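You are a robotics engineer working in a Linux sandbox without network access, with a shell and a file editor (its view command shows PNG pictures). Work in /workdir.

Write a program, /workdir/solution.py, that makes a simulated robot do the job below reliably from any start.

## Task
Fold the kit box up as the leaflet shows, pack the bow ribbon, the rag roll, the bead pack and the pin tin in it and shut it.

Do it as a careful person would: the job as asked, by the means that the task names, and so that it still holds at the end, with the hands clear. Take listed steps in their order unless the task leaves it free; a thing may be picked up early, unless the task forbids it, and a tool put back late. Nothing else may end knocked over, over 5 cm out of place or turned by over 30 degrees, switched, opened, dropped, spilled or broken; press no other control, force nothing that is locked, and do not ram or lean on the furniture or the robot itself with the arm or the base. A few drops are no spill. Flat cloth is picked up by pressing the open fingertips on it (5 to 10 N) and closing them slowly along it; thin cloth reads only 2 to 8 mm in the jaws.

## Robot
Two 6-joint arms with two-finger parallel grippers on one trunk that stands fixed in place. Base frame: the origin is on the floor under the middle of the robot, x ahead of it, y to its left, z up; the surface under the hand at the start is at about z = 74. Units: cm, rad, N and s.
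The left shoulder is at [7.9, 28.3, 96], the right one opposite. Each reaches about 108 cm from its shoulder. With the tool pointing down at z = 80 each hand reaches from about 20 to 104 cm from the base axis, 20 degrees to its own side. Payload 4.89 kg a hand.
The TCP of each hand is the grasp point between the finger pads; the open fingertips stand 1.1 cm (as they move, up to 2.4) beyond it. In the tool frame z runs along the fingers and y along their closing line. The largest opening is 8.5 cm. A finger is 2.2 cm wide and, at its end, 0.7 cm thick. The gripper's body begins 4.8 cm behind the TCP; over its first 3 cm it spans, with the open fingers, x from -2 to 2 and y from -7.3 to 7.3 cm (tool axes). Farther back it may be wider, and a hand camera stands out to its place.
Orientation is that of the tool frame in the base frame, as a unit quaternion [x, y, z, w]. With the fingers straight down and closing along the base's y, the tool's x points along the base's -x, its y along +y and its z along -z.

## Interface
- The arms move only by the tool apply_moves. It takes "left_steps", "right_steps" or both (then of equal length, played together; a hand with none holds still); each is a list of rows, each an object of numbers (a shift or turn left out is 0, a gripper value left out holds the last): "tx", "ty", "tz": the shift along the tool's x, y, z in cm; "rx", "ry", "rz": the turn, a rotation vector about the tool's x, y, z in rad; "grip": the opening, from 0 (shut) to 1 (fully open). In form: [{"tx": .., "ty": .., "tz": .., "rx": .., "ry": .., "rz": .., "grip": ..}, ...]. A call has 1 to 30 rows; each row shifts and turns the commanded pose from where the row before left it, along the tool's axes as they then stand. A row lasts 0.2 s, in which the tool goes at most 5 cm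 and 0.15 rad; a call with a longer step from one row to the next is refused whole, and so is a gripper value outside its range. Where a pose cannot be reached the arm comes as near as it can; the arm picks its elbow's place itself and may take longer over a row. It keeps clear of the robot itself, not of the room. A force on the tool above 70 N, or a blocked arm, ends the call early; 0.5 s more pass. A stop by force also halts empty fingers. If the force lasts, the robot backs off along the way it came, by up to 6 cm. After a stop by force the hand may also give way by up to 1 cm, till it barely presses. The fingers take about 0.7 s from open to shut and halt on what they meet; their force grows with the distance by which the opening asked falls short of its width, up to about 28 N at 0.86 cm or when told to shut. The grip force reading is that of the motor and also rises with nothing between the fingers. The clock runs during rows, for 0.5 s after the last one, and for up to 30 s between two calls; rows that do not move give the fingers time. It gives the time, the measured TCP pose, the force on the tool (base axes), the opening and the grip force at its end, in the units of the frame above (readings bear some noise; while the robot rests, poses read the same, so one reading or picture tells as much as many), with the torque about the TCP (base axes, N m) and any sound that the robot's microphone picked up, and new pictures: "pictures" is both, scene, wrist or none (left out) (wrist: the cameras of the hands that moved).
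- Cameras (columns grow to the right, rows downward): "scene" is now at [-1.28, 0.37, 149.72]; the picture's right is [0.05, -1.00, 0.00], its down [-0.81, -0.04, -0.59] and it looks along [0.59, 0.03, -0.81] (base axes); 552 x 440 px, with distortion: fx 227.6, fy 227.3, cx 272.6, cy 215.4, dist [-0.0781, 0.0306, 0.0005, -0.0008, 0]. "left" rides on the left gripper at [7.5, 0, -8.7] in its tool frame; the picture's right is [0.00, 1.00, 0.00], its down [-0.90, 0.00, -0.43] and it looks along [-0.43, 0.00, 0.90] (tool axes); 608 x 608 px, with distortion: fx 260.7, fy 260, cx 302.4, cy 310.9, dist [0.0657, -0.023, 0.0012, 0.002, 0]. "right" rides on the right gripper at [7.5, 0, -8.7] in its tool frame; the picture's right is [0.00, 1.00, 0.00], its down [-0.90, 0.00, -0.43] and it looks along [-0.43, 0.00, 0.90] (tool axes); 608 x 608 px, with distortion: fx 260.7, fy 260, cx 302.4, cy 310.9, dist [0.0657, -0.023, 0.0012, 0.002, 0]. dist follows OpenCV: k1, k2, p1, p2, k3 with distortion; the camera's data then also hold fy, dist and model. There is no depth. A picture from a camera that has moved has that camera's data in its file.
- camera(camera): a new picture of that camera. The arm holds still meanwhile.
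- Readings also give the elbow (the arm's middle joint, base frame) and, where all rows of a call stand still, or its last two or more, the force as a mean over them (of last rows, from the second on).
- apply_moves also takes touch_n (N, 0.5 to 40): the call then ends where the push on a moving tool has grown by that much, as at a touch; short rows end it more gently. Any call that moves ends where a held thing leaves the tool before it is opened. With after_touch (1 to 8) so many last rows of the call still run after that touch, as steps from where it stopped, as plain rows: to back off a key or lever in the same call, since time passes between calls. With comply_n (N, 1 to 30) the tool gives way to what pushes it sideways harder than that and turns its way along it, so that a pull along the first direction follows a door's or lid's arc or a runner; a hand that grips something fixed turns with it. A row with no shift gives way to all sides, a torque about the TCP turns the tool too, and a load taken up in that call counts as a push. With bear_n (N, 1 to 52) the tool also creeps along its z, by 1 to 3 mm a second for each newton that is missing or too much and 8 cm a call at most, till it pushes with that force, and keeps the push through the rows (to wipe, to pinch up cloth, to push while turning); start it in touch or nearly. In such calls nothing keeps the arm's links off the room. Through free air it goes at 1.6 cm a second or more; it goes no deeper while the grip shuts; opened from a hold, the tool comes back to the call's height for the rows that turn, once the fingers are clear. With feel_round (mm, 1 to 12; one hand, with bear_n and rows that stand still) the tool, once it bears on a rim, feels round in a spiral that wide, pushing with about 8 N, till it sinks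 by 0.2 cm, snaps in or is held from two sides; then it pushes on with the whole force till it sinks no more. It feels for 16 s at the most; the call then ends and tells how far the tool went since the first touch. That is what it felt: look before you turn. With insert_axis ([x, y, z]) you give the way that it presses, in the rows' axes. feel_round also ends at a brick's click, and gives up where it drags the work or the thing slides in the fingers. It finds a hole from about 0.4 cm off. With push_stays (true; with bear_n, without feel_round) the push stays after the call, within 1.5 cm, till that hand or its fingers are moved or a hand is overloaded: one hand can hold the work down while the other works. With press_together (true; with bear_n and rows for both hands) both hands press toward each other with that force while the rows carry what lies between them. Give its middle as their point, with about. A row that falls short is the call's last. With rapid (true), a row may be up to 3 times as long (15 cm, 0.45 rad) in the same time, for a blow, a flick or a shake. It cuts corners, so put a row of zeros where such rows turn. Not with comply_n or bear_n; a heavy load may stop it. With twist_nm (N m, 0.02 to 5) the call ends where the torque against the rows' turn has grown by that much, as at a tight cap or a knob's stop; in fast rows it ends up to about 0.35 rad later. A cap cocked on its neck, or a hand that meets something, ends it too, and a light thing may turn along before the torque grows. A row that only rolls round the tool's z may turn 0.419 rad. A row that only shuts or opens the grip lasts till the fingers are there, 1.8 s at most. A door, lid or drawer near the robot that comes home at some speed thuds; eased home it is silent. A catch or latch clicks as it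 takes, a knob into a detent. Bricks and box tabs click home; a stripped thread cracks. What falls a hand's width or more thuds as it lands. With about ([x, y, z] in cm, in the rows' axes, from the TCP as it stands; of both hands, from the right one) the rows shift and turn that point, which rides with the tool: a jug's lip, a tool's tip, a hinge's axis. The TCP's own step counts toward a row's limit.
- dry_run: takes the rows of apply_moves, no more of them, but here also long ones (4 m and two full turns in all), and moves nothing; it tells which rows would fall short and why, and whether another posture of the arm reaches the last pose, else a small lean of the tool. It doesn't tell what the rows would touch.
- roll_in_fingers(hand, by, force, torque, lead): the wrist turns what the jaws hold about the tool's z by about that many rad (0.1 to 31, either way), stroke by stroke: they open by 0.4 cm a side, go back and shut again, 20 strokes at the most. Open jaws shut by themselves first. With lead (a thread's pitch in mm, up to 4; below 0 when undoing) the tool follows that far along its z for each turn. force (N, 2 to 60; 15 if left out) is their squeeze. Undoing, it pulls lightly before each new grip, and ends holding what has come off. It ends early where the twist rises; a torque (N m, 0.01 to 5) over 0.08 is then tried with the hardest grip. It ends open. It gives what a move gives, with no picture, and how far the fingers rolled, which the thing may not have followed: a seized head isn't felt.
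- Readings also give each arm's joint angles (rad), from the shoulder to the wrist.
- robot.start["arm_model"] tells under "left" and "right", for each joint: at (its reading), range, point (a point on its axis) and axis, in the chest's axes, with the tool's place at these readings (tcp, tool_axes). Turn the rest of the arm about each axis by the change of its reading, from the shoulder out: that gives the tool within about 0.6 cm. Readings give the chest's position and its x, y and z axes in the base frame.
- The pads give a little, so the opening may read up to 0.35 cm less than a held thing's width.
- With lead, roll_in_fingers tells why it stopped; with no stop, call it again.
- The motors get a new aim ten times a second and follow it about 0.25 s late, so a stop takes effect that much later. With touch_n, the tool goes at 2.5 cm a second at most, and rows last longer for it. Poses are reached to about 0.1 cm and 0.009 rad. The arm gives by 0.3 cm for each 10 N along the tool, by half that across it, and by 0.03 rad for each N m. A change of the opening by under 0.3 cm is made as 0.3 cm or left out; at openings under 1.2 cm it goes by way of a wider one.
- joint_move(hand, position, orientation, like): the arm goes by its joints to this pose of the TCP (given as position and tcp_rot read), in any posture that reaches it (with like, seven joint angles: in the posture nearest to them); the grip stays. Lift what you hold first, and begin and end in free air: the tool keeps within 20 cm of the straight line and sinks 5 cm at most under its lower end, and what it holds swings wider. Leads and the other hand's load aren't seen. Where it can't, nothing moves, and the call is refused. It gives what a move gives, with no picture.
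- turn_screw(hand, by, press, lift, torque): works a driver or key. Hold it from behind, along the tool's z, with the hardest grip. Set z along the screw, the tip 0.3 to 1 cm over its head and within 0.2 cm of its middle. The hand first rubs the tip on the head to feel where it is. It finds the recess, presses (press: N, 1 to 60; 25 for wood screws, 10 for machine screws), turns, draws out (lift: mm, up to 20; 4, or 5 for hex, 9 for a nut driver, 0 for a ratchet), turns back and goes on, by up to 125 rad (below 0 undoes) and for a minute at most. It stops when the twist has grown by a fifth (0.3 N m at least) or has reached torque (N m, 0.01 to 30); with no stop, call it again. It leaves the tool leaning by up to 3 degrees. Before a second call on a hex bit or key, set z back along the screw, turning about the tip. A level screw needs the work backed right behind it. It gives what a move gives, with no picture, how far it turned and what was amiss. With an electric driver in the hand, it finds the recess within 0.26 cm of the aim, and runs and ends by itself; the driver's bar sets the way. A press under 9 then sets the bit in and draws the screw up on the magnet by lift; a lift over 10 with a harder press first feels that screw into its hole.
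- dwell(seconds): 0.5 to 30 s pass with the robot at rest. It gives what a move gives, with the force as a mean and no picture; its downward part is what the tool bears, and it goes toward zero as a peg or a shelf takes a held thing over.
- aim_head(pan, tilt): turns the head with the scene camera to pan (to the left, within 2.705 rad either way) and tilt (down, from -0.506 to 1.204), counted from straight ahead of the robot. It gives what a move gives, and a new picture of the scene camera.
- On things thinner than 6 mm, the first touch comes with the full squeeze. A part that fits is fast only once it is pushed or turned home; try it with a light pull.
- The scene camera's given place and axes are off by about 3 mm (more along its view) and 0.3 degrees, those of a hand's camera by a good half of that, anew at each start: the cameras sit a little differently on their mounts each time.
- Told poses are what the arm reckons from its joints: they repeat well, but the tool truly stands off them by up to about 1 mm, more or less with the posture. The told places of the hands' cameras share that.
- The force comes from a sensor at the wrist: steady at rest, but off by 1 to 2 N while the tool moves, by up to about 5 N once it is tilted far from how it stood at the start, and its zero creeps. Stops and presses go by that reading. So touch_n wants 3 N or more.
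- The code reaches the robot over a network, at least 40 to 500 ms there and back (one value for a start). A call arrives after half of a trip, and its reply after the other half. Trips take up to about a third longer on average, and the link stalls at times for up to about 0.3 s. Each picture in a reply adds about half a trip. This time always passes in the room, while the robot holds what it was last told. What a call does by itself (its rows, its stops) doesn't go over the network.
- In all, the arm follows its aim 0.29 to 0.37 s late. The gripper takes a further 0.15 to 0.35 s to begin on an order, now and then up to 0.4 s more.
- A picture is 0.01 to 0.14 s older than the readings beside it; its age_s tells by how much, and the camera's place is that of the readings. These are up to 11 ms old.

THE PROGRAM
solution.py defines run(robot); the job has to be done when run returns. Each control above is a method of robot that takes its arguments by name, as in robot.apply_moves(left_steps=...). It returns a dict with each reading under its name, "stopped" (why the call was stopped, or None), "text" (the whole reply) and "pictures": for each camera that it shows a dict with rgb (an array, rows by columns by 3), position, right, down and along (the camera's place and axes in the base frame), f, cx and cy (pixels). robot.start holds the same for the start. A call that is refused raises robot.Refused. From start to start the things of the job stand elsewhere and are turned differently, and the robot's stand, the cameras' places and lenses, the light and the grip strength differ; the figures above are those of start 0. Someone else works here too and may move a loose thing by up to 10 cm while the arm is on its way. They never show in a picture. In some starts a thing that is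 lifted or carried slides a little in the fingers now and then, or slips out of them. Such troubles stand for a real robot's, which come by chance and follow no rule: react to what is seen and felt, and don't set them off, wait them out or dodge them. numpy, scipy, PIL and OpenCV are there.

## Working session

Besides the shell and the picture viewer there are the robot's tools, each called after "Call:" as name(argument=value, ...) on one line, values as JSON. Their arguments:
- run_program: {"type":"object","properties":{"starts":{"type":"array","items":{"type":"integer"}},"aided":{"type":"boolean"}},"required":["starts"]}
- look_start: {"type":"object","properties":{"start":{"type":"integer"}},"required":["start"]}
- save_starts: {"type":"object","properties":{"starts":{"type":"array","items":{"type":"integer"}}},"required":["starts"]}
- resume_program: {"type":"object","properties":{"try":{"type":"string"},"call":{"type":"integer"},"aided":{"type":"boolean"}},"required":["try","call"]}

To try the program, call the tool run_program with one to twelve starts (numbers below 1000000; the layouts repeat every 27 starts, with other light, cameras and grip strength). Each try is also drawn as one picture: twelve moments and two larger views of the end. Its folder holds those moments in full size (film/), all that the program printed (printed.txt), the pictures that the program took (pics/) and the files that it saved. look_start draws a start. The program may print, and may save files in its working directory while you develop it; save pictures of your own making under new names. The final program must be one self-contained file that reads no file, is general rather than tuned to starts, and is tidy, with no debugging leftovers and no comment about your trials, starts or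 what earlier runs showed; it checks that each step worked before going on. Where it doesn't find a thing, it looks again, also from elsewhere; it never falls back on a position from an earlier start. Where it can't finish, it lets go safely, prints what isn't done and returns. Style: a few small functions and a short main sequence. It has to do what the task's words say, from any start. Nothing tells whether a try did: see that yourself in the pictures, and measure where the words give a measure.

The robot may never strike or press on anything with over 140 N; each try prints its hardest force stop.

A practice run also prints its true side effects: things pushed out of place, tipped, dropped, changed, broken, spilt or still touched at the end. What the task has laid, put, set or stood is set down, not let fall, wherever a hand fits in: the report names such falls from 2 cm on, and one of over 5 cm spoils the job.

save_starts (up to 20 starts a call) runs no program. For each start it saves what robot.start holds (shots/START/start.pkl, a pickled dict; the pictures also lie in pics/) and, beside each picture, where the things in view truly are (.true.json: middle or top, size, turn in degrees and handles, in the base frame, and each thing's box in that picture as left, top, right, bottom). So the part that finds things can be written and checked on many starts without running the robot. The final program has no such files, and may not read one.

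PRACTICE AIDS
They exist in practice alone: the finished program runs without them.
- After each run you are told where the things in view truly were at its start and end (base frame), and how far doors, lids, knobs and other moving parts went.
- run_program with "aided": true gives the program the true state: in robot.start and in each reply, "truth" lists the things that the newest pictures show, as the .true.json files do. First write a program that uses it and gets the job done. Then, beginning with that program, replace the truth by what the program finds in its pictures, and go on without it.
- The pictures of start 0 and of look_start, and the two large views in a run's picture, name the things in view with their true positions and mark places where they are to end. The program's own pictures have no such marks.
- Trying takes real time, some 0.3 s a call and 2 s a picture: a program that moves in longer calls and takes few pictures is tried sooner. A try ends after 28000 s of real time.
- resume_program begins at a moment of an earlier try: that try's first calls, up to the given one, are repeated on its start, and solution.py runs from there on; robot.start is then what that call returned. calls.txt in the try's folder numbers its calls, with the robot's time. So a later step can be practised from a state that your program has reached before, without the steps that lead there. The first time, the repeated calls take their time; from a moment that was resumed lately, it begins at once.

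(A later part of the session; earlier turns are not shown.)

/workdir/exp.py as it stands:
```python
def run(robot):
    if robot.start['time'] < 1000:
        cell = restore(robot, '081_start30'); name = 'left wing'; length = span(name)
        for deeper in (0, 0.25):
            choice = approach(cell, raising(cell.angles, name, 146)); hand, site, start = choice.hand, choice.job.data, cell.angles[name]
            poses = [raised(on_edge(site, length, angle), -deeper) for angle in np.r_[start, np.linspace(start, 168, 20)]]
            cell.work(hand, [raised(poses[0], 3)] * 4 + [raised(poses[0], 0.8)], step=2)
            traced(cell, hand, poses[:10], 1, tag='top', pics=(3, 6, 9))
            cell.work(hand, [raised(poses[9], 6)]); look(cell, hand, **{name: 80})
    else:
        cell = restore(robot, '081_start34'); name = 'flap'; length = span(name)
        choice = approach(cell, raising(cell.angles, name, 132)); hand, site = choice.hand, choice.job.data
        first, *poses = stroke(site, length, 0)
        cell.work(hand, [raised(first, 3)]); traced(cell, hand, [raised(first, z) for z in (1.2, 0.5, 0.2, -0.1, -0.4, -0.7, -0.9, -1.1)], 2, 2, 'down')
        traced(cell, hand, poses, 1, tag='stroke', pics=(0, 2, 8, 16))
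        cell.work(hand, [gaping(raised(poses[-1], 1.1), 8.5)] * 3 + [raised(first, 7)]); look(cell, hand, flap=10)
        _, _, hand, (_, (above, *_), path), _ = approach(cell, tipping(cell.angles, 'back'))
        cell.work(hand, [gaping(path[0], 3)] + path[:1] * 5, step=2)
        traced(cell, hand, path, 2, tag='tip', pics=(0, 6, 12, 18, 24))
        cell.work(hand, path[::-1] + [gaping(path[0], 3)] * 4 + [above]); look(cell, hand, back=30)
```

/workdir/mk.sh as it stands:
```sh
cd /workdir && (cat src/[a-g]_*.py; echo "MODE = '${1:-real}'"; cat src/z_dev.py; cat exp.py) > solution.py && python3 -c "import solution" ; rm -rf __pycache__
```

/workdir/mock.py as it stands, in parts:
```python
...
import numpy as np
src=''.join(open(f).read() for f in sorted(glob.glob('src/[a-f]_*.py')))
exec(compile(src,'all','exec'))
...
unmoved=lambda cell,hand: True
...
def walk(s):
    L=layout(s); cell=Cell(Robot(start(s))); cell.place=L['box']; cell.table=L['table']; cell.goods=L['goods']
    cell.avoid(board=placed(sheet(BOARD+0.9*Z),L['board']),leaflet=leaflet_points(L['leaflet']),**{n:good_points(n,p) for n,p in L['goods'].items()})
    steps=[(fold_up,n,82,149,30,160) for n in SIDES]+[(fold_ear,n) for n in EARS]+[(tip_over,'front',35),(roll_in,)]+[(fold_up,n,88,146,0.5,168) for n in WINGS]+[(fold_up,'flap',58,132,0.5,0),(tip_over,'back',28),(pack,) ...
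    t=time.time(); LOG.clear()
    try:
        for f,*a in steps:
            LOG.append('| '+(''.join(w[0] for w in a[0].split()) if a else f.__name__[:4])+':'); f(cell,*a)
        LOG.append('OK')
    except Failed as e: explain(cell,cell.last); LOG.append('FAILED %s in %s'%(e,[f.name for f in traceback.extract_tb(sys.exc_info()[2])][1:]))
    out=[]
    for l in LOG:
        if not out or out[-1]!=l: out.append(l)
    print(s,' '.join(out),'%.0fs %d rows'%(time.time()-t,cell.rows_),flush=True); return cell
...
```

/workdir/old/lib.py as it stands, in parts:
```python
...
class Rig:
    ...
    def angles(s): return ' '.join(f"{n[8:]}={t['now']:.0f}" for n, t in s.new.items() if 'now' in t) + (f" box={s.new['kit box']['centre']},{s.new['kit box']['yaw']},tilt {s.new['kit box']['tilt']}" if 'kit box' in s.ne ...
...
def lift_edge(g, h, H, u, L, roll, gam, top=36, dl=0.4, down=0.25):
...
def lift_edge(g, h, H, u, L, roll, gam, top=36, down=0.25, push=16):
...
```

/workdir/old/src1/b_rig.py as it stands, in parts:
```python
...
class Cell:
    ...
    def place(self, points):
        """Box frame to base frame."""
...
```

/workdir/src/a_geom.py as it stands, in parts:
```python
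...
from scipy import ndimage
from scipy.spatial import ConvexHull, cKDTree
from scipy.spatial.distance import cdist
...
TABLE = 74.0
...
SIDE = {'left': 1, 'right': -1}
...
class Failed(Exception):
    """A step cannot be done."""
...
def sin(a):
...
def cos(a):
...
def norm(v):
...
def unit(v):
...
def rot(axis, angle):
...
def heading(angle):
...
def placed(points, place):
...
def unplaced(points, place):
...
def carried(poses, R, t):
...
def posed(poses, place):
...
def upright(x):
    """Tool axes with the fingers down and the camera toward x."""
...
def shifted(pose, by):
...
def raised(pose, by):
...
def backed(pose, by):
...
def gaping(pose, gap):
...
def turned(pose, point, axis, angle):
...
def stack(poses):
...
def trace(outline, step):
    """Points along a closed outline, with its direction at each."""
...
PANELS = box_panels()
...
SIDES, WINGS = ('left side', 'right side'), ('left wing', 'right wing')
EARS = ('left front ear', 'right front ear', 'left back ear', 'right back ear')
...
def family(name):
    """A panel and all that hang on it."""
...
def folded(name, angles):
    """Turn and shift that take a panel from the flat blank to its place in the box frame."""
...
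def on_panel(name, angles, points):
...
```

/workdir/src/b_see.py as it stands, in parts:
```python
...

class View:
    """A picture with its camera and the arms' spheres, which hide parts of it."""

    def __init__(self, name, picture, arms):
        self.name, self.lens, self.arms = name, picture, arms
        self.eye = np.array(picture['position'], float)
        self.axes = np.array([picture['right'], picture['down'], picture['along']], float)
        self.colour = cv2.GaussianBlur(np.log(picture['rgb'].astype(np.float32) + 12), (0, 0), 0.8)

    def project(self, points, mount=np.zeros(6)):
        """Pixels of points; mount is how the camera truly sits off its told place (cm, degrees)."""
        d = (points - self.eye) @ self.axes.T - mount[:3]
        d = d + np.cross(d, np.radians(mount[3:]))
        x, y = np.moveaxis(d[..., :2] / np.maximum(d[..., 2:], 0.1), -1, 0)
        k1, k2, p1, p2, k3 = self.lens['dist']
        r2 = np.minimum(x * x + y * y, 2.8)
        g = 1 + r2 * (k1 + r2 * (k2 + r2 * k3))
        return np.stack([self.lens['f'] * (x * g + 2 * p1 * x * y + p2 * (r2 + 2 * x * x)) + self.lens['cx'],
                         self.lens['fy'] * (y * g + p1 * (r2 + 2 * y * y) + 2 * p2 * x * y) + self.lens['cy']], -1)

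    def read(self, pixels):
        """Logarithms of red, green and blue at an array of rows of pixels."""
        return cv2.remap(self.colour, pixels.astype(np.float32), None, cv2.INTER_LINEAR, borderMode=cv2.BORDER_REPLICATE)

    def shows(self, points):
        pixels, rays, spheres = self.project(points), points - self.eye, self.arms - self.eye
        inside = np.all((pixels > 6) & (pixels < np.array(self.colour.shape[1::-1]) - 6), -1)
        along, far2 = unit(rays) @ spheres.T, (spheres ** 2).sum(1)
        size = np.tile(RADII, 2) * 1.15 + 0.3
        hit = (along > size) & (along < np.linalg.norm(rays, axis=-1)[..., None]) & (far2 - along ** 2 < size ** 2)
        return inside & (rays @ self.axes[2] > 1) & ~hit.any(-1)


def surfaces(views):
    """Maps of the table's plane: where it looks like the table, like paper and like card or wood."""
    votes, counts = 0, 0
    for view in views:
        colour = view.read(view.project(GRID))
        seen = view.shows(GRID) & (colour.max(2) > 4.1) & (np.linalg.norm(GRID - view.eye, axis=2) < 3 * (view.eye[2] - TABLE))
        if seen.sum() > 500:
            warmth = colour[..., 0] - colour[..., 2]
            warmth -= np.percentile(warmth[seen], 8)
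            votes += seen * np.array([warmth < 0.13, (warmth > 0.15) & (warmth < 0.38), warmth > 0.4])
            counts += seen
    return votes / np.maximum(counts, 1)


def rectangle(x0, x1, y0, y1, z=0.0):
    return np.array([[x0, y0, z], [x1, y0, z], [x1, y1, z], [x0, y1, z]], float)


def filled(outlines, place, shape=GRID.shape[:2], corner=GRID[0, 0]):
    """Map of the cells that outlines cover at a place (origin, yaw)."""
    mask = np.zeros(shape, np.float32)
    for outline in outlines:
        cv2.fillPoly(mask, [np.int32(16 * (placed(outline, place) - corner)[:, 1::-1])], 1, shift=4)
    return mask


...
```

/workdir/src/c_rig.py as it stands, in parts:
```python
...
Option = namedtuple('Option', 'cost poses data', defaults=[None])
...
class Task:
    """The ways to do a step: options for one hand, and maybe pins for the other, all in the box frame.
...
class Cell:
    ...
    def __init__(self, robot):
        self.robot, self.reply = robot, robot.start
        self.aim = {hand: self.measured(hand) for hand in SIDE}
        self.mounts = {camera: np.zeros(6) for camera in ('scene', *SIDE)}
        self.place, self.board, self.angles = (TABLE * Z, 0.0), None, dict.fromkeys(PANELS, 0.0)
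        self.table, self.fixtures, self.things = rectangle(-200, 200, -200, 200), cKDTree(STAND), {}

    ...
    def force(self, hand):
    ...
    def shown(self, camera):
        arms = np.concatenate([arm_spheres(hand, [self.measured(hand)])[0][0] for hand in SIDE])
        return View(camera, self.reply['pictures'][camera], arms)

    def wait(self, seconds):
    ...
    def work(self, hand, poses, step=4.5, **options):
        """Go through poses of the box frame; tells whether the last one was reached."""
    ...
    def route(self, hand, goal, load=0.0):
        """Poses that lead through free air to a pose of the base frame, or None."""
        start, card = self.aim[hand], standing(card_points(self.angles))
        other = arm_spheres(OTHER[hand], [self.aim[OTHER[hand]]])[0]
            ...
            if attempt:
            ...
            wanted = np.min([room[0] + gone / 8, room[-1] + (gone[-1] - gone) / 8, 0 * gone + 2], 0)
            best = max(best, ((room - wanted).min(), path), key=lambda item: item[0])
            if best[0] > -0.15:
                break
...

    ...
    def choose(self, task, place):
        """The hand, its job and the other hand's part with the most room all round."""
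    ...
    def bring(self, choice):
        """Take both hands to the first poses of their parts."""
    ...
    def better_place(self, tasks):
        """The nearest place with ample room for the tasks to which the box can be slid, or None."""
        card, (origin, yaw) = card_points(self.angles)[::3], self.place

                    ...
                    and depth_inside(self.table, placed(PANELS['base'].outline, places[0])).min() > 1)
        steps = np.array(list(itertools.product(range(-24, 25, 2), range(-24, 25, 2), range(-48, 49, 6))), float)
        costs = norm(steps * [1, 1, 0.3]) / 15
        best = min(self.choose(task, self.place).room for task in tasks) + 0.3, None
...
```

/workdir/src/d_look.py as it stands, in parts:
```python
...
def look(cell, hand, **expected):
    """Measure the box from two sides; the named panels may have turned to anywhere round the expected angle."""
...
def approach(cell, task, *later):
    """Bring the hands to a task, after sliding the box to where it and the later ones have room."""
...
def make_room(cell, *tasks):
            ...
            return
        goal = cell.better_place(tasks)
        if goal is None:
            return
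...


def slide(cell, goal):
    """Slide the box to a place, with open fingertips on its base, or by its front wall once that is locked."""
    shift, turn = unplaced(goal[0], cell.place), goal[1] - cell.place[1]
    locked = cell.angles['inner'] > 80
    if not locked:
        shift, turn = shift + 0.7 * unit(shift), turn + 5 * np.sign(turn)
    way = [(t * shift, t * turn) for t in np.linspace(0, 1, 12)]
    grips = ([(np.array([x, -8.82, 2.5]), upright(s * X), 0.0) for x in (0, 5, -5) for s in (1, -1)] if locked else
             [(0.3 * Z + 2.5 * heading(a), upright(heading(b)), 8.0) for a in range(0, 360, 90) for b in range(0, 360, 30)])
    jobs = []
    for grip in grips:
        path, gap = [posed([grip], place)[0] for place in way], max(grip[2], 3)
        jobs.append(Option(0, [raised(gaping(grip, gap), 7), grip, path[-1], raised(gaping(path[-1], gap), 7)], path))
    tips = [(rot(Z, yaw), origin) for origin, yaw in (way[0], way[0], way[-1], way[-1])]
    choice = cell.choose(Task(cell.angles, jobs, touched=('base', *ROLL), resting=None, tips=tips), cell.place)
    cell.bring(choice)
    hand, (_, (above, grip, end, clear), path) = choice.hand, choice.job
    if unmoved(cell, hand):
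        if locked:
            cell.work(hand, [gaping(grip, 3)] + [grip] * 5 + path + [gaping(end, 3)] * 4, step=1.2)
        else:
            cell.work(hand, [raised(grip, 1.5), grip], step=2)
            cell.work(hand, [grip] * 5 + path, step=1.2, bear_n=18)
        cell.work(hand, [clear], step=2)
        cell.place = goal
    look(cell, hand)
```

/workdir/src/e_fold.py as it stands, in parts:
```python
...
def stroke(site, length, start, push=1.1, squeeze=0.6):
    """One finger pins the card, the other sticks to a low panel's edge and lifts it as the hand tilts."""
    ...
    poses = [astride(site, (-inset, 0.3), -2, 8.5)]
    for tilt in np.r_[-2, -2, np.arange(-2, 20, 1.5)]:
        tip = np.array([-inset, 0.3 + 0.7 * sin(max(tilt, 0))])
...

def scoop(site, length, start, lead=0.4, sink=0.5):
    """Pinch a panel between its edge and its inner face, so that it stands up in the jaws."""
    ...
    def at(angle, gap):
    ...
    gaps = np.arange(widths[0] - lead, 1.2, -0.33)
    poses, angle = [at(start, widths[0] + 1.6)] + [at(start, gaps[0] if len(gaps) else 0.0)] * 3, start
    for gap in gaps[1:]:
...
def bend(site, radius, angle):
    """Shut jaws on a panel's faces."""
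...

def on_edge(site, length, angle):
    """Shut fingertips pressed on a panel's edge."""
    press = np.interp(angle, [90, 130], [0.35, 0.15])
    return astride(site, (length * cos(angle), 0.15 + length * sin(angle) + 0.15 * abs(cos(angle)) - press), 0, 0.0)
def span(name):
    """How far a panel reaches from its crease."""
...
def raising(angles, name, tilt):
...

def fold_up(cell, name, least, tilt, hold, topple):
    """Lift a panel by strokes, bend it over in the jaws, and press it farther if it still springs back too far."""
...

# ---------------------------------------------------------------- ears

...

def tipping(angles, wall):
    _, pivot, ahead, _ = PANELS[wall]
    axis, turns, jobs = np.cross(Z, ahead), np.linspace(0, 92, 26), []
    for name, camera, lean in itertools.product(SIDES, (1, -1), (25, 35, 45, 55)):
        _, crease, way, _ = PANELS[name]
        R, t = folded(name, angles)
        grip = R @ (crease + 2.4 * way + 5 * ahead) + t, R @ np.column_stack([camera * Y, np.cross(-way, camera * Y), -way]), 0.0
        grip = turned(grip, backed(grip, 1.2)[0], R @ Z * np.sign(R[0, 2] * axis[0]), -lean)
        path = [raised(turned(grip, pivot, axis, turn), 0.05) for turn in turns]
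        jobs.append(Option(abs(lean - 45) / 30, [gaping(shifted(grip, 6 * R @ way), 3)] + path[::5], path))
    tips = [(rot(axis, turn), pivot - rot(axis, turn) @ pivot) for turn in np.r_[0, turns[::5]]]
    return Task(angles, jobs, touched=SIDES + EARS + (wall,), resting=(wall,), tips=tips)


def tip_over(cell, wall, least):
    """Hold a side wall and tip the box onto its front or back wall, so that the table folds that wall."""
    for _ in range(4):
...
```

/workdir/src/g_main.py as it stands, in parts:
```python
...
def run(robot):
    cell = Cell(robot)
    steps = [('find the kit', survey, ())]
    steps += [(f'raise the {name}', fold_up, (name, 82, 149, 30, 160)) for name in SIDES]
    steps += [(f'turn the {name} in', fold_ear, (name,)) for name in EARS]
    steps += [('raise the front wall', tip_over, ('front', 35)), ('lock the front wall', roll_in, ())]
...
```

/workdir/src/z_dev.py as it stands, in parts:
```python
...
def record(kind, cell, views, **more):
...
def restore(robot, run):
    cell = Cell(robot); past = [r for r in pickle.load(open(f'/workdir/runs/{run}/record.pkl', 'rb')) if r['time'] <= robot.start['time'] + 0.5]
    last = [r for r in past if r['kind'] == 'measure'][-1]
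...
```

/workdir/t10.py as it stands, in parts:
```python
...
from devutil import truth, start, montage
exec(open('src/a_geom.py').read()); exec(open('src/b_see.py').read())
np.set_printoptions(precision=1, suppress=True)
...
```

```bash
cd /workdir && cat > ed.py <<'E'
def sub(f,a,b):
    s=open(f).read(); assert s.count(a)==1,(f,a,s.count(a)); open(f,'w').write(s.replace(a,b))
def cut(f,a,b,new):
    s=open(f).read(); i=s.index(a); j=s.index(b,i) if b else len(s); open(f,'w').write(s[:i]+new+s[j:])
E
python3 - <<'E'
from ed import *
f='src/e_fold.py'
sub(f,"for tilt in np.r_[-2, -2, np.arange(-2, 20, 1.5)]:","for tilt in np.r_[[-2] * 7, np.arange(-2, 20, 1.0)]:")
sub(f,"[at(start, gaps[0] if len(gaps) else 0.0)] * 3, start","[at(start, gaps[0] if len(gaps) else 0.0)] * 6, start")
sub(f,'''def on_edge(site, length, angle):
    """Shut fingertips pressed on a panel's edge."""
    press = np.interp(angle, [90, 130], [0.35, 0.15])''','''def on_edge(site, length, angle, press):
    """Shut fingertips pressed on a panel's edge."""
    press = np.interp(angle, [95, 140], [press, 0.15])''')
cut(f,"def fold_up(","# ---------------------------------------------------------------- ears",'''def lift_edge(cell, hand, site, length, start):
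    first, *poses = stroke(site, length, start)
    cell.work(hand, [raised(first, z) for z in (3, 1.2, 0.5, 0.2, -0.1, -0.4, -0.7, -0.9, -1.1)], step=2)
    cell.work(hand, poses)
    cell.work(hand, [gaping(raised(poses[-1], 1.1), 8.5)] * 4 + [raised(first, 7)])


def bend_over(cell, hand, site, length, start, tilt, hold):
    (first, *poses), radius = scoop(site, length, start)
    tilts = [bend(site, radius, angle) for angle in np.linspace(90, tilt, 12)]
    cell.work(hand, [raised(first, 5), raised(first, 1), first], step=2)
    cell.work(hand, poses + tilts[:1] * 2 + tilts)
    cell.wait(hold)
    free = gaping(tilts[0], 4 if tilt > 140 else 6)
    cell.work(hand, tilts[::-2] + tilts[:1] + [free] * 5 + [raised(free, 6)])


def topple(cell, hand, site, length, start, end):
    """Press on a standing panel's edge with about 8 N and drag it inward and down."""
    first = on_edge(site, length, start, 0.35)
    cell.work(hand, [raised(first, 3)] * 5 + [raised(first, 0.8)], step=2)
    idle = cell.force(hand)[2]
    cell.work(hand, [first] * 3, step=0.4)
    press = 0.35 * np.clip(8 / max(cell.force(hand)[2] - idle, 1), 1, 2)
    poses = [on_edge(site, length, angle, press) for angle in np.r_[start, np.linspace(start, end, 28)]]
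    cell.work(hand, poses)
    cell.wait(0.5 if end < 170 else 15)
    cell.work(hand, [raised(pose, 0.5 + press - 0.35) for pose in poses[:5:-3]] + [raised(first, 6)])


def fold_up(cell, name, least, tilt, hold, end):
    """Lift a panel by strokes, bend it over in the jaws, and press it farther if it still springs back too far."""
    length = span(name)
    for _ in range(14):
        if cell.angles[name] >= least:
            return
        choice = approach(cell, raising(cell.angles, name, tilt))
        hand, site, start = choice.hand, choice.job.data, max(cell.angles[name], 0)
        if length * sin(start) < 1.7:
            lift_edge(cell, hand, site, length, start)
            expected = start + 9
        elif start < least - 16 or not end:
            tilt += 1.6 * (least + 6 - start) * (start > least - 16)
            bend_over(cell, hand, site, length, start, tilt, hold)
            expected = 0.6 * (tilt - 15) + hold / 6
        else:
            topple(cell, hand, site, length, start, end)
            expected, end = 0.6 * (end - 15), min(end + 4, 172)
        look(cell, hand, **{name: expected})
    raise Failed(f'the {name} does not stand')


def raise_sides(cell):
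    """The side that is the easier to get at comes first, since the box can only be turned by a standing wall."""
    for name in sorted(SIDES, key=lambda side: -cell.better_place([raising(cell.angles, side, 149)])[0]):
        fold_up(cell, name, 82, 149, 30, 160)


''')
cut(f,"def tipping(","def tip_over(",'''def tipping(angles, wall):
    """The grip is high and near the pivot and bears on the table, so that the box tips even if it slips in the jaws."""
    _, pivot, ahead, _ = PANELS[wall]
    axis, turns, jobs = np.cross(Z, ahead), np.linspace(0, 92, 31), []
    for name, camera, lean in itertools.product(SIDES, (1, -1), (45, 53, 35, 25)[:4 if wall == 'front' else 2]):
        _, crease, way, _ = PANELS[name]
        R, t = folded(name, angles)
        grip = R @ (crease + 2.9 * way + 7.5 * ahead) + t, R @ np.column_stack([camera * Y, np.cross(-way, camera * Y), -way]), 0.0
        grip = turned(grip, grip[0], R @ Z * np.sign(R[0, 2] * axis[0]), -lean)
        path = [raised(turned(grip, pivot, axis, turn), -min(turn / 50, 0.25)) for turn in turns]
        jobs.append(Option(abs(lean - 45) / 30, [gaping(shifted(backed(grip, 2), 4.5 * R @ way), 3)] + path[::6], path))
    tips = [(rot(axis, turn), pivot - rot(axis, turn) @ pivot) for turn in np.r_[0, turns[::6]]]
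    return Task(angles, jobs, touched=SIDES + EARS + (wall,), resting=(wall,), tips=tips)


''')
sub(f,"""        cell.work(hand, [gaping(path[0], 3)] + path[:1] * 5, step=2)
        cell.work(hand, path[1:])
        cell.wait(20)
        cell.work(hand, path[::-1] + [gaping(path[0], 3)] * 4 + [above])
""","""        free = gaping(path[0], 3)
        cell.work(hand, [backed(free, 2), free] + path[:1] * 6, step=2)
        cell.work(hand, path[1:])
        cell.wait(20)
        cell.work(hand, path[::-1] + [free] * 5 + [backed(free, 2), above])
""")
f='src/d_look.py'
sub(f,"""        goal = cell.better_place(tasks)
""","""        goal = cell.better_place(tasks)[1]
""")
cut(f,"def slide(",None,'''def slide(cell, goal):
    """Slide the box to a place by a standing side wall; the flat blank goes with open fingertips on its base."""
    shift, turn = unplaced(goal[0], cell.place), goal[1] - cell.place[1]
    walls = [name for name in SIDES if cell.angles[name] > 70]
    grips = [carried([(PANELS[name].crease + 3 * PANELS[name].way + y * Y,
                       np.column_stack([s * Y, np.cross(s * Y, PANELS[name].way), -PANELS[name].way]), 0.0)], *folded(name, cell.angles))[0]
             for name in walls for y in (0, 4, -4) for s in (1, -1)]
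    if not walls:
        grips = [(0.3 * Z + 2.5 * heading(a), upright(heading(b)), 8.0) for a in range(0, 360, 90) for b in range(0, 360, 30)]
        shift = shift + 0.6 * unit(shift)
    way, jobs = [(t * shift, t * turn) for t in np.linspace(0, 1, 12)], []
    for grip in grips:
        path, gap = [posed([grip], place)[0] for place in way], max(grip[2], 3)
        jobs.append(Option(0, [raised(gaping(grip, gap), 7), grip, path[-1], raised(gaping(path[-1], gap), 7)], path))
    tips = [(rot(Z, yaw), origin) for origin, yaw in (way[0], way[0], way[-1], way[-1])]
    choice = cell.choose(Task(cell.angles, jobs, touched=('base', *walls), resting=None, tips=tips), cell.place)
    cell.bring(choice)
    hand, (_, (above, grip, end, clear), path) = choice.hand, choice.job
    if unmoved(cell, hand):
        if walls:
            cell.work(hand, [gaping(grip, 3)] + [grip] * 6 + path + [end] + [gaping(end, 3)] * 5, step=1.2)
        else:
            cell.work(hand, [raised(grip, 1.5), grip], step=2)
            cell.work(hand, [grip] * 5 + path, step=1.2, bear_n=14)
        cell.work(hand, [clear], step=2)
        cell.place = goal
    look(cell, hand)
''')
f='src/c_rig.py'
sub(f,'''"""The nearest place with ample room for the tasks to which the box can be slid, or None."""''','''"""The room, less the way's cost, at the best place for the tasks to which the box can be slid; and that place, or None."""''')
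sub(f,"""        steps = np.array(list(itertools.product(range(-24, 25, 2), range(-24, 25, 2), range(-48, 49, 6))), float)
""","""        turns = range(-48, 49, 6) if max(self.angles[name] for name in SIDES) > 70 else [0]
        steps = np.array(list(itertools.product(range(-24, 25, 2), range(-24, 25, 2), turns)), float)
""")
sub(f,"""key=lambda item: item[0])
        return best[1]""","""key=lambda item: item[0])
        return best""")
sub('src/g_main.py',"""    steps = [('find the kit', survey, ())]
    steps += [(f'raise the {name}', fold_up, (name, 82, 149, 30, 160)) for name in SIDES]
""","""    steps = [('find the kit', survey, ()), ('raise the sides', raise_sides, ())]
""")
sub('mock.py',"[(fold_up,n,82,149,30,160) for n in SIDES]+","[(raise_sides,)]+")
sub('mock.py',"(pack,),","*[(pack,)]*int(os.environ.get('PACK',1)),")
E
: > exp.py; sh mk.sh truth; (PACK=0 OMP_NUM_THREADS=1 python3 mock.py > mock1.txt 2>&1 &) ; cat devutil.py | head -40; cat runs/081_start27/pics/*_left.json | head -c 600
```

```text
import json,pickle,numpy as np,cv2
from PIL import Image
def truth(s):
    T={}
    for c in ['scene','left','right']:
        for t in json.load(open(f'shots/{s}/pics/000_{c}.true.json'))['things']: T[t['name']]=t
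    return T
def start(s): return pickle.load(open(f'shots/{s}/start.pkl','rb'))
def loadpic(path):
    d=json.load(open(path+'.json')); d={k:(np.array(v,float) if isinstance(v,list) else v) for k,v in d.items()}
    d['rgb']=np.array(Image.open(path+'.png').convert('RGB')); return d
def project(pic,P):
    d=np.asarray(P,float)-pic['position']; z=d@pic['along']; zz=np.where(z>0.1,z,np.nan)
    x=d@pic['right']/zz; y=d@pic['down']/zz
    k1,k2,p1,p2,k3=pic['dist']; r2=x*x+y*y; g=1+k1*r2+k2*r2*r2+k3*r2**3
    g=np.where(r2<2.6,g,np.nan)
    return np.stack([pic['f']*(x*g+2*p1*x*y+p2*(r2+2*x*x))+pic['cx'],pic['fy']*(y*g+p1*(r2+2*y*y)+2*p2*x*y)+pic['cy']],-1)
def rz(a): return np.array([[np.cos(a),-np.sin(a),0],[np.sin(a),np.cos(a),0],[0,0,1]])
def ortho(pic,c,yaw,xr,yr,ppc,z):
    xs=np.arange(xr[0],xr[1],1/ppc); ys=np.arange(yr[1],yr[0],-1/ppc)
    X,Y=np.meshgrid(xs,ys); P=np.stack([X,Y,0*X],-1)@rz(yaw).T+[c[0],c[1],z]
    uv=np.nan_to_num(project(pic,P),nan=-9).astype(np.float32)
    return cv2.remap(pic['rgb'],uv[...,0],uv[...,1],cv2.INTER_CUBIC)
def montage(ims,cols,path,scale=1):
    ims=[Image.fromarray(m) if isinstance(m,np.ndarray) else (Image.open(m) if isinstance(m,str) else m) for m in ims]
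    w=max(m.size[0] for m in ims);h=max(m.size[1] for m in ims)
    W=Image.new('RGB',(w*cols,h*((len(ims)+cols-1)//cols)))
    for i,m in enumerate(ims): W.paste(m,((i%cols)*w,(i//cols)*h))
    if scale!=1: W=W.resize((int(W.size[0]*scale),int(W.size[1]*scale)),Image.LANCZOS)
    W.save(path)
{"position": [50.22, 23.43, 110.16], "right": [-0.0002, 1.0, -0.0003], "down": [0.9032, 0.0003, 0.4291], "along": [0.4291, -0.0002, -0.9032], "f": 260.7, "cx": 302.4, "cy": 310.9, "fy": 260.0, "dist": [0.0657, -0.023, 0.0012, 0.002, 0], "model": "radial", "age_s": 0.045}{"position": [64.86, -11.74, 105.99], "right": [-0.6707, 0.7418, 0.0024], "down": [0.5956, 0.5366, 0.5979], "along": [0.4422, 0.4025, -0.8016], "f": 260.7, "cx": 302.4, "cy": 310.9, "fy": 260.0, "dist": [0.0657, -0.023, 0.0012, 0.002, 0], "model": "radial", "age_s": 0.038}{"position": [61.59, 9.11, 105.95], "right": [-0.6284, 0
```

```bash
cd /workdir && python3 - <<'E'
from ed import *
f='src/b_see.py'
cut(f,"class View:","    def read(",'''class View:
    """A picture with its camera and the arms' spheres, which hide parts of it."""

    def __init__(self, name, picture, arms, mount):
        self.name, self.lens, self.arms = name, picture, arms
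        self.colour = cv2.GaussianBlur(np.log(picture['rgb'].astype(np.float32) + 12), (0, 0), 0.8)
        self.remount(mount)

    def remount(self, mount):
        """mount is how the camera truly sits off its told place: a shift and a turn in its own axes."""
        axes = np.array([self.lens[key] for key in ('right', 'down', 'along')], float)
        self.eye = self.lens['position'] + mount[:3] @ axes
        self.axes = Rotation.from_rotvec(mount[3:], degrees=True).as_matrix().T @ axes

    def project(self, points):
        d = (points - self.eye) @ self.axes.T
        x, y = np.moveaxis(d[..., :2] / np.maximum(d[..., 2:], 0.1), -1, 0)
        k1, k2, p1, p2, k3 = self.lens['dist']
        r2 = np.minimum(x * x + y * y, 2.8)
        g = 1 + r2 * (k1 + r2 * (k2 + r2 * k3))
        return np.stack([self.lens['f'] * (x * g + 2 * p1 * x * y + p2 * (r2 + 2 * x * x)) + self.lens['cx'],
                         self.lens['fy'] * (y * g + p1 * (r2 + 2 * y * y) + 2 * p2 * x * y) + self.lens['cy']], -1)

''')
cut(f,"def rectangle(","def filled(","")
sub(f,'''def surfaces(views):''','''def edges(view, points, ways, reach):
    """Edges that cross the normals of lines at points, within reach pixels.

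    Gives their offsets and strengths, and by how many pixels each line moves for a cm along x, y and z.
    """
    pixels = view.project(points)
    slopes = (view.project(points[:, None] + 0.01 * np.eye(3)) - pixels[:, None]) / 0.01
    along = unit(np.einsum('ni,nij->nj', ways, slopes))
    normals, steps = along[:, ::-1] * [1, -1], np.arange(-reach - 2, reach + 3)
    lines = pixels[:, None] + steps[:, None] * normals[:, None]
    colour = sum(view.read(lines + k * along[:, None]) for k in (-3, -1.5, 0, 1.5, 3)) / 5
    rise = norm(colour[:, 2:] - colour[:, :-2]) / 2
    before, at, after = rise[:, :-2], rise[:, 1:-1], rise[:, 2:]
    peak = (at >= before) & (at > after)
    offsets = steps[2:-2] + peak * (after - before) / (2 * np.maximum(2 * at - before - after, 1e-6))
    return offsets, peak * at ** 2 / (at ** 2 + 0.05 ** 2), np.einsum('nij,nj->ni', slopes, normals)


def nearest(offsets, strengths, spread):
    """For each line, the weight and offset of the edge that suits it best."""
    weights = strengths * np.exp(-(offsets / spread) ** 2 / 2)
    return weights.max(1), offsets[np.arange(len(offsets)), weights.argmax(1)]


def surfaces(views):''')
f='src/c_rig.py'
sub(f,"self.mounts = {camera: np.zeros(6) for camera in ('scene', *SIDE)}","self.mounts, self.trust = {camera: np.zeros(6) for camera in ('scene', *SIDE)}, np.eye(12) / 0.18 ** 2")
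sub(f,"return View(camera, self.reply['pictures'][camera], arms)","return View(camera, self.reply['pictures'][camera], arms, self.mounts[camera])")
E
cat > src/d_fit.py <<'E'


# ---------------------------------------------------------------- measuring the box

def flat_lines(name):
    """Points on both rims of a panel's cut edges, each with its direction and the normals of the faces that meet there."""
    points, ways = trace(PANELS[name].outline, 0.8)
    out = np.cross(ways, Z)
    out *= np.sign(((points - points.mean(0)) * out).sum(1, keepdims=True))
    creases = [panel for key, panel in PANELS.items() if name in (key, panel.parent)]
    cut = np.all([np.abs((points - panel.crease) @ panel.way) > 0.05 for panel in creases], 0) & (name != 'base')
    return np.concatenate([np.stack([points + 0.15 * face, ways, out, face + 0 * out], 1)[cut] for face in (Z, -Z)])


def crease_lines(name, angle):
    """The like for the outside and the inside of a well bent crease, in the axes of the flat parent."""
    _, crease, way, outline = PANELS[name]
    points, _ = trace(outline, 0.8)
    points = points[(np.abs((points - crease) @ way) < 0.05) & (angle > 30)]
    axis = np.cross(way, Z)
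    face, inward = rot(axis, angle) @ Z, rot(axis, angle / 2) @ Z
    lines = [(-0.17 * inward, axis, -Z, -face), (0.15 / max(cos(angle / 2), 0.5) * inward, axis, 0 * Z, 0 * Z)]
    return np.concatenate([points[:, None] * [[1], [0], [0], [0]] + line for line in lines])


HINGES = list(PANELS)[1:]
CUTS = {name: flat_lines(name) for name in PANELS}
HULLS = {name: ConvexHull(panel.outline[:, :2]).equations for name, panel in PANELS.items()}
MOVES = np.array([[name in family(hinge) for hinge in HINGES] for name in PANELS])


def sighted(views, place, angles, names):
    """For each view, the points of the named panels' edges that it should show, their directions and panels."""
    frames = {name: folded(name, angles) for name in PANELS}
    parts = [(name, name, CUTS[name]) for name in names]
    parts += [(PANELS[name].parent, name, crease_lines(name, angles[name])) for name in names if name != 'base']
    lines = np.concatenate([flat @ frames[owner][0].T for owner, _, flat in parts])
    points = lines[:, 0] + np.concatenate([frames[owner][1] + 0 * flat[:, 0] for owner, _, flat in parts])
    owners, mates = (np.concatenate([[list(PANELS).index(part[k])] * len(part[2]) for part in parts]).astype(int) for k in (0, 1))
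    inside = norm(lines[:, 2]) == 0
    for view in views:
        eye = unplaced(view.eye, place)
        rays = unit(eye - points)
        seen = (np.einsum('nij,nj->ni', lines[:, 2:], rays).max(1) > 0.1) | inside
        seen &= np.abs((rays * lines[:, 1]).sum(1)) < 0.95
        for k, (name, (R, t)) in enumerate(frames.items()):
            start, way = (points - t) @ R - 0.15 * Z, rays @ R
            far = -start[:, 2] / np.where(np.abs(way[:, 2]) < 1e-6, 1e-6, way[:, 2])
            within = ((start + far[:, None] * way)[:, :2] @ HULLS[name][:, :2].T + HULLS[name][:, 2]).max(1) < 0.2
            seen &= ~(within & (far > 0) & (inside | (owners != k) & (mates != k)))
        seen[seen] = view.shows(placed(points[seen], place))
        if seen.any():
            yield view, placed(points[seen], place), lines[seen, 1] @ rot(Z, place[1]).T, owners[seen]


def support(views, place, angles, names, spread):
    """For each point of the panels' edges in sight, how well the pictures bear it out."""
    return np.concatenate([[]] + [nearest(*edges(view, points, ways, 4)[:2], spread)[0]
                                  for view, points, ways, _ in sighted(views, place, angles, names)])


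def turn_rates(points, slopes, centre, axis):
    """Pixels that lines move for each degree of a turn about an axis."""
    return np.radians(np.cross(points - centre, slopes) @ axis)


def shift_search(views, place, angles, names):
    """The score and place, within 2.4 cm and 5 degrees, that put the panels' edges best onto those seen."""
    steps = np.array(list(itertools.product(*[np.linspace(-size, size, 17) for size in (2.4, 2.4, 5)])), np.float32)
    scores = -norm(steps * [1, 1, 0.4])
    for view, points, ways, _ in sighted(views, place, angles, names):
        points, ways = points[::3], ways[::3]
        _, strengths, slopes = edges(view, points, ways, 45)
        table = np.max([np.roll(strengths, k, 1) * np.exp(-k * k / 10) for k in range(-5, 6)], 0) - 0.4
        rates = np.c_[slopes[:, :2], turn_rates(points, slopes, place[0], Z)].astype(np.float32)
        scores += np.take_along_axis(table, np.clip(rates @ steps.T + 45.5, 0, 90).astype(int), 1).sum(0)
    best = steps[scores.argmax()]
    return scores.max(), (place[0] + best * [1, 1, 0], place[1] + best[2])


def hinge_search(views, place, angles, turn, names):
    """The angles that suit the named panels' edges best when the creases in turn go together, at their rates."""
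    first = next(iter(turn))
    step = 12 / max(span(name) for name in names)
    limit = 115 if first in ('front', 'back', 'top', 'inner', 'lid') else 130
    best = (-np.inf, angles)
    for by in np.arange(-30 * (first in EARS) - 3, limit, step) - angles[first]:
        trial = {**angles, **{name: angles[name] + rate * by for name, rate in turn.items()}}
        best = max(best, ((support(views, place, trial, names, 2) - 0.45).sum() - abs(by) / 15, trial), key=lambda item: item[0])
    return best[1]


def refine(cell, views, place, angles, doubt):
    """Fit the place, the angles and the cameras' mounts; doubt is how far each may be from what was thought."""
    now = np.r_[place[0][:2], place[1], [angles[name] for name in HINGES], cell.mounts['left'], cell.mounts['right']]
    thought, prior = now.copy(), block_diag(np.diag(1 / np.square(doubt)), cell.trust)
    for spread in (3, 2.2, 1.6, 1.3, 1.1, 1.1):
        normal, pull = prior.copy(), prior @ (thought - now)
        for view, points, ways, owners in sighted(views, place, angles, PANELS):
            offsets, strengths, slopes = edges(view, points, ways, 7)
            weights, misses = nearest(offsets, strengths, spread)
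            rates = np.zeros((len(points), len(now)))
            rates[:, :3] = np.c_[slopes[:, :2], turn_rates(points, slopes, place[0], Z)]
            for k, name in enumerate(HINGES):
                parent, crease, way, _ = PANELS[name]
                centre, end = placed(on_panel(parent, angles, np.array([crease, crease + np.cross(way, Z)])), place)
                rates[:, 3 + k] = MOVES[owners, k] * turn_rates(points, slopes, centre, end - centre)
            at = len(doubt) + 6 * list(SIDE).index(view.name)
            rates[:, at:at + 6] = -np.c_[slopes @ view.axes.T, turn_rates(points, slopes, view.eye, view.axes.T)]
            normal += rates.T @ (rates * weights[:, None]) / 40
            pull += rates.T @ (misses * weights) / 40
        now += np.linalg.solve(normal, pull)
        place, angles = (np.r_[now[:2], TABLE], now[2]), {**angles, **dict(zip(HINGES, now[3:]))}
        mounts = dict(zip(SIDE, now[-12:].reshape(2, 6)))
        for view in views:
            view.remount(mounts[view.name])
    return place, angles, mounts, np.linalg.inv(normal)
E
python3 - <<'E'
import sys; sys.path.insert(0,'/workdir')
from ed import *
import os; os.chdir('/workdir')
sub('src/a_geom.py',"from scipy.spatial import ConvexHull","from scipy.linalg import block_diag\nfrom scipy.spatial import ConvexHull")
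E
cat > rec.py <<'E'
import glob,json,pickle,os,time,sys
import numpy as np, cv2
src=''.join(open(f).read() for f in sorted(glob.glob('src/[a-f]_*.py')))
exec(compile(src,'all','exec'))
np.set_printoptions(precision=2, suppress=True, linewidth=200)
SHORT = {n: ''.join(w[0] for w in n.split()) if ' ' in n else n[:2] for n in PANELS}
RUNS=sorted(glob.glob('runs/080_start*')+glob.glob('runs/081_start*'))
class C: pass
def blank_cell():
    c=C(); c.mounts={k:np.zeros(6) for k in ('scene','left','right')}; c.trust=np.eye(12)/0.18**2; c.angles=dict.fromkeys(PANELS,0.0); return c
def records(run):
    R=pickle.load(open(run+'/record.pkl','rb')); J=[(f,json.load(open(f))) for f in sorted(glob.glob(run+'/pics/*.json'))]; k=0
    for r in R:
        r['files']=[]
        for name,lens,arms,truth in r['views']:
            c=[i for i,(f,j) in enumerate(J) if f.endswith(name+'.json') and abs(np.array(j['position'])-lens['position']).max()<0.011 and abs(j['age_s']-lens['age_s'])<0.0011]
            i=min(c,key=lambda i:abs(i-k-1)); k=i; r['files'].append(J[i][0][:-5]+'.png')
    return R
def views_of(r,cell):
    out=[]
    for (name,lens,arms,truth),f in zip(r['views'],r['files']):
        v=View(name,{**lens,'rgb':cv2.imread(f)[:,:,::-1]},arms,cell.mounts[name]); v.truth=truth; v.file=f; out.append(v)
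    return out
def draw(views,place,angles,path='m1.png',scale=2,size=620,cols=2):
    ims=[]
    for v in views:
        im=cv2.resize(np.ascontiguousarray(v.lens['rgb'][:,:,::-1]),None,fx=scale,fy=scale,interpolation=cv2.INTER_CUBIC); px=np.array([[304,304.]])
        for _,P,W,o in sighted([v],place,angles,PANELS):
            w,m=nearest(*edges(v,P,W,4)[:2],1.5); px=v.project(P)
            for p,k in zip((px+0.5)*scale-0.5,w): cv2.circle(im,tuple(np.int32(p*8)),8,(0,255,0) if k>0.45 else (0,0,255),-1,cv2.LINE_AA,3)
        lo,hi=px.min(0)*scale-20,px.max(0)*scale+20; s=int(min((hi-lo).max(),608*scale)); c=np.clip((lo+hi)/2-s/2,0,608*scale-s).astype(int)
        im=cv2.resize(im[c[1]:c[1]+s,c[0]:c[0]+s],(size,size),interpolation=cv2.INTER_AREA); cv2.putText(im,v.file[-22:-4],(5,15),0,0.5,(0,255,255),1); ims.append(im)
    while len(ims)%cols: ims.append(0*ims[0])
    im=np.vstack([np.hstack(ims[i:i+cols]) for i in range(0,len(ims),cols)])
    if path: cv2.imwrite(path,im)
    return im
E
cat > t11.py <<'E'
exec(open('rec.py').read())
run=sys.argv[1]; R=records(glob.glob('runs/'+run)[0]); cell=blank_cell(); ims=[]
for i,r in enumerate(R):
    if r['kind']!='measure' or r['true'][0] is None: continue
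    V=views_of(r,cell); tp,known=r['true']; ang={**r['angles'],**known}; t=time.time()
    p,a,m,cov=refine(cell,V,tp,ang,[1,1,2]+[4]*14); cell.mounts.update(m); cell.trust=np.linalg.inv(cov[-12:,-12:])
    s=support(V,p,a,PANELS,1.5)
    print(i,unplaced(p[0],tp)[:2],'%.2f'%(p[1]-tp[1]),'n %d s %.2f'%(len(s),s.mean()),' '.join('%s%+.0f'%(SHORT[n],a[n]-known[n]) for n in known if abs(a[n]-known[n])>2),'%.2fs'%(time.time()-t))
    if str(i) in sys.argv[2:]: ims.append(draw(V[:2],p,a,None))
print(cell.mounts)
if ims: cv2.imwrite('m1.png',np.vstack(ims))
E
python3 t11.py 081_start27 0 20; cat mock1.txt
```

```text
0 [-0.04  0.01] -0.11 n 1546 s 0.74 ls-3 0.21s
2 [-0.02 -0.03] 0.12 n 505 s 0.79  0.15s
4 [-0.03 -0.02] 0.08 n 505 s 0.79  0.16s
6 [-0.01 -0.02] 0.07 n 510 s 0.80  0.15s
8 [-0.04 -0.01] 0.18 n 511 s 0.80  0.16s
10 [-0.04 -0.02] 0.15 n 513 s 0.79  0.15s
12 [-0.08 -0.01] -0.01 n 546 s 0.76  0.10s
14 [-0.02 -0.02] -0.04 n 534 s 0.79  0.09s
16 [-0.07 -0.03] -0.07 n 542 s 0.77  0.10s
18 [-0.08 -0.02] -0.09 n 547 s 0.77  0.15s
20 [-0.07 -0.02] -0.10 n 527 s 0.75  0.15s
22 [-0.06 -0.02] -0.02 n 601 s 0.80  0.16s
24 [-0.11  0.02] 0.06 n 585 s 0.76  0.16s
26 [0.03 0.03] -0.08 n 653 s 0.72  0.16s
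28 [0.12 0.07] 0.12 n 698 s 0.77  0.10s
30 [0.12 0.07] 0.10 n 700 s 0.76  0.10s
32 [0.12 0.09] 0.12 n 701 s 0.77  0.10s
34 [0.13 0.1 ] 0.09 n 692 s 0.76  0.11s
36 [-0.01  0.1 ] 0.09 n 669 s 0.77  0.12s
38 [0.18 0.02] 0.11 n 671 s 0.75  0.14s
40 [0.08 0.1 ] 0.09 n 640 s 0.71  0.15s
42 [ 0.   -0.03] -0.01 n 657 s 0.80  0.12s
44 [0.05 0.11] 0.07 n 383 s 0.78  0.14s
46 [0.05 0.11] 0.10 n 393 s 0.78  0.11s
48 [0.06 0.14] 0.15 n 400 s 0.78  0.12s
50 [0.07 0.1 ] 0.12 n 486 s 0.76  0.13s
52 [0.09 0.1 ] 0.11 n 530 s 0.78  0.11s
54 [-0.02 -0.02] 0.00 n 653 s 0.79  0.11s
56 [0.15 0.03] 0.03 n 549 s 0.80  0.11s
58 [0.13 0.05] 0.07 n 576 s 0.78  0.18s
60 [0.13 0.05] 0.01 n 582 s 0.79  0.17s
62 [0.11 0.04] 0.01 n 697 s 0.78  0.19s
64 [0.1  0.07] 0.05 n 618 s 0.80  0.18s
66 [0.07 0.09] -0.03 n 542 s 0.78  0.18s
68 [0.06 0.08] -0.13 n 549 s 0.79  0.18s
70 [0.03 0.09] -0.11 n 549 s 0.77  0.18s
72 [0.01 0.06] -0.02 n 612 s 0.77  0.18s
74 [0.13 0.06] 0.11 n 832 s 0.77  0.18s
77 [0.11 0.03] -0.00 n 693 s 0.76  0.13s
79 [0.06 0.01] -0.17 n 269 s 0.73  0.14s
80 [-0.06  0.01] 0.06 n 503 s 0.89  0.12s
{'scene': array([0., 0., 0., 0., 0., 0.]), 'left': array([ 0.08,  0.16,  0.  , -0.22, -0.06, -0.01]), 'right': array([-0.  , -0.08, -0.14, -0.01, -0.03,  0.07])}
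0 | rais: l2.4 l2.1 | lfe: l2.5 | rfe: l2.5 | lbe: slide([-2. -4.] -12) r1.9 | rbe: r2.5 | f: r2.3 | roll: r1.8 | lw: r2.3 | rw: slide([-4.  0.] 18) r1.8 | f: r2.5 | b: r2.5 | rais: r2.5 | shut: l1.9 OK 10s 4044 rows
1 | rais: r1.6 r0.5 !bend_over j0.9 a33.8 f-0.3 !bend_over j0.9 a34.0 f-0.3 | lfe: r2.5 | rfe: r2.5 | lbe: r2.5 | rbe: r2.5 | f: r1.7 | roll: r2.5 | lw: r2.5 | rw: r0.3 | f: r2.5 | b: r2.5 | rais: r2.5 | shut: slide([-2.  4.] 0) l1.5 OK 7s 4057 rows
2 | rais: r2.3 slide([2. 2.] 0) r1.5 | lfe: l2.0 | rfe: r2.5 | lbe: r0.7 | rbe: r2.5 | f: r2.5 | roll: r2.5 | lw: r0.9 | rw: r1.0 | f: r1.7 | b: r2.5 | rais: r2.5 | shut: l0.9 OK 9s 4390 rows
3 | rais: r2.1 r1.6 | lfe: l2.5 | rfe: r2.5 | lbe: slide([-2. -2.] -6) r1.9 | rbe: r2.5 | f: r2.5 | roll: r2.2 | lw: r1.4 | rw: slide([-2.  2.] 12) r1.6 | f: r2.4 | b: r2.5 | rais: r2.5 | shut: l1.9 OK 9s 4160 rows
4 | rais: r0.8 r0.6 | lfe: r1.1 | rfe: slide([6. 0.] -6) r1.6 | lbe: r2.5 | rbe: r2.5 | f: r1.7 | roll: r2.5 | lw: r2.5 | rw: r2.5 | f: r2.5 | b: r2.5 | rais: r2.5 | shut: slide([-2.  8.] 6) l1.6 OK 14s 4243 rows
5 | rais: r1.9 slide([2. 0.] 0) r1.9 | lfe: r0.9 | rfe: slide([ 8. -2.] -24) r1.7 | lbe: r2.5 | rbe: r2.5 | f: r0.3 | roll: r2.5 | lw: r2.5 | rw: r2.5 | f: r2.5 | b: r2.5 | rais: r2.5 | shut: slide([-2.  6.] 12) l1.6 OK 18s 4267 rows
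    left job room [-0.3  0.6 -6.4 -7.3] joints [-0.3  0.6 -6.4 -7.3] things [6.2 6.2 4.1 4.2] [38 38 38 38]
    right job room [ 2.9 -1.1 -1.7  2.5] joints [ 2.9 -1.1 -1.7  2.5] things [ 9.3 10.   9.8  9.8] [37 42 42 42]
6 | rais: r1.0 slide([ 0. -2.] 30) FAILED there is no room for the hands in ['raise_sides', 'fold_up', 'approach', 'approach', 'make_room', 'slide', 'slide', 'bring'] 6s 412 rows
```

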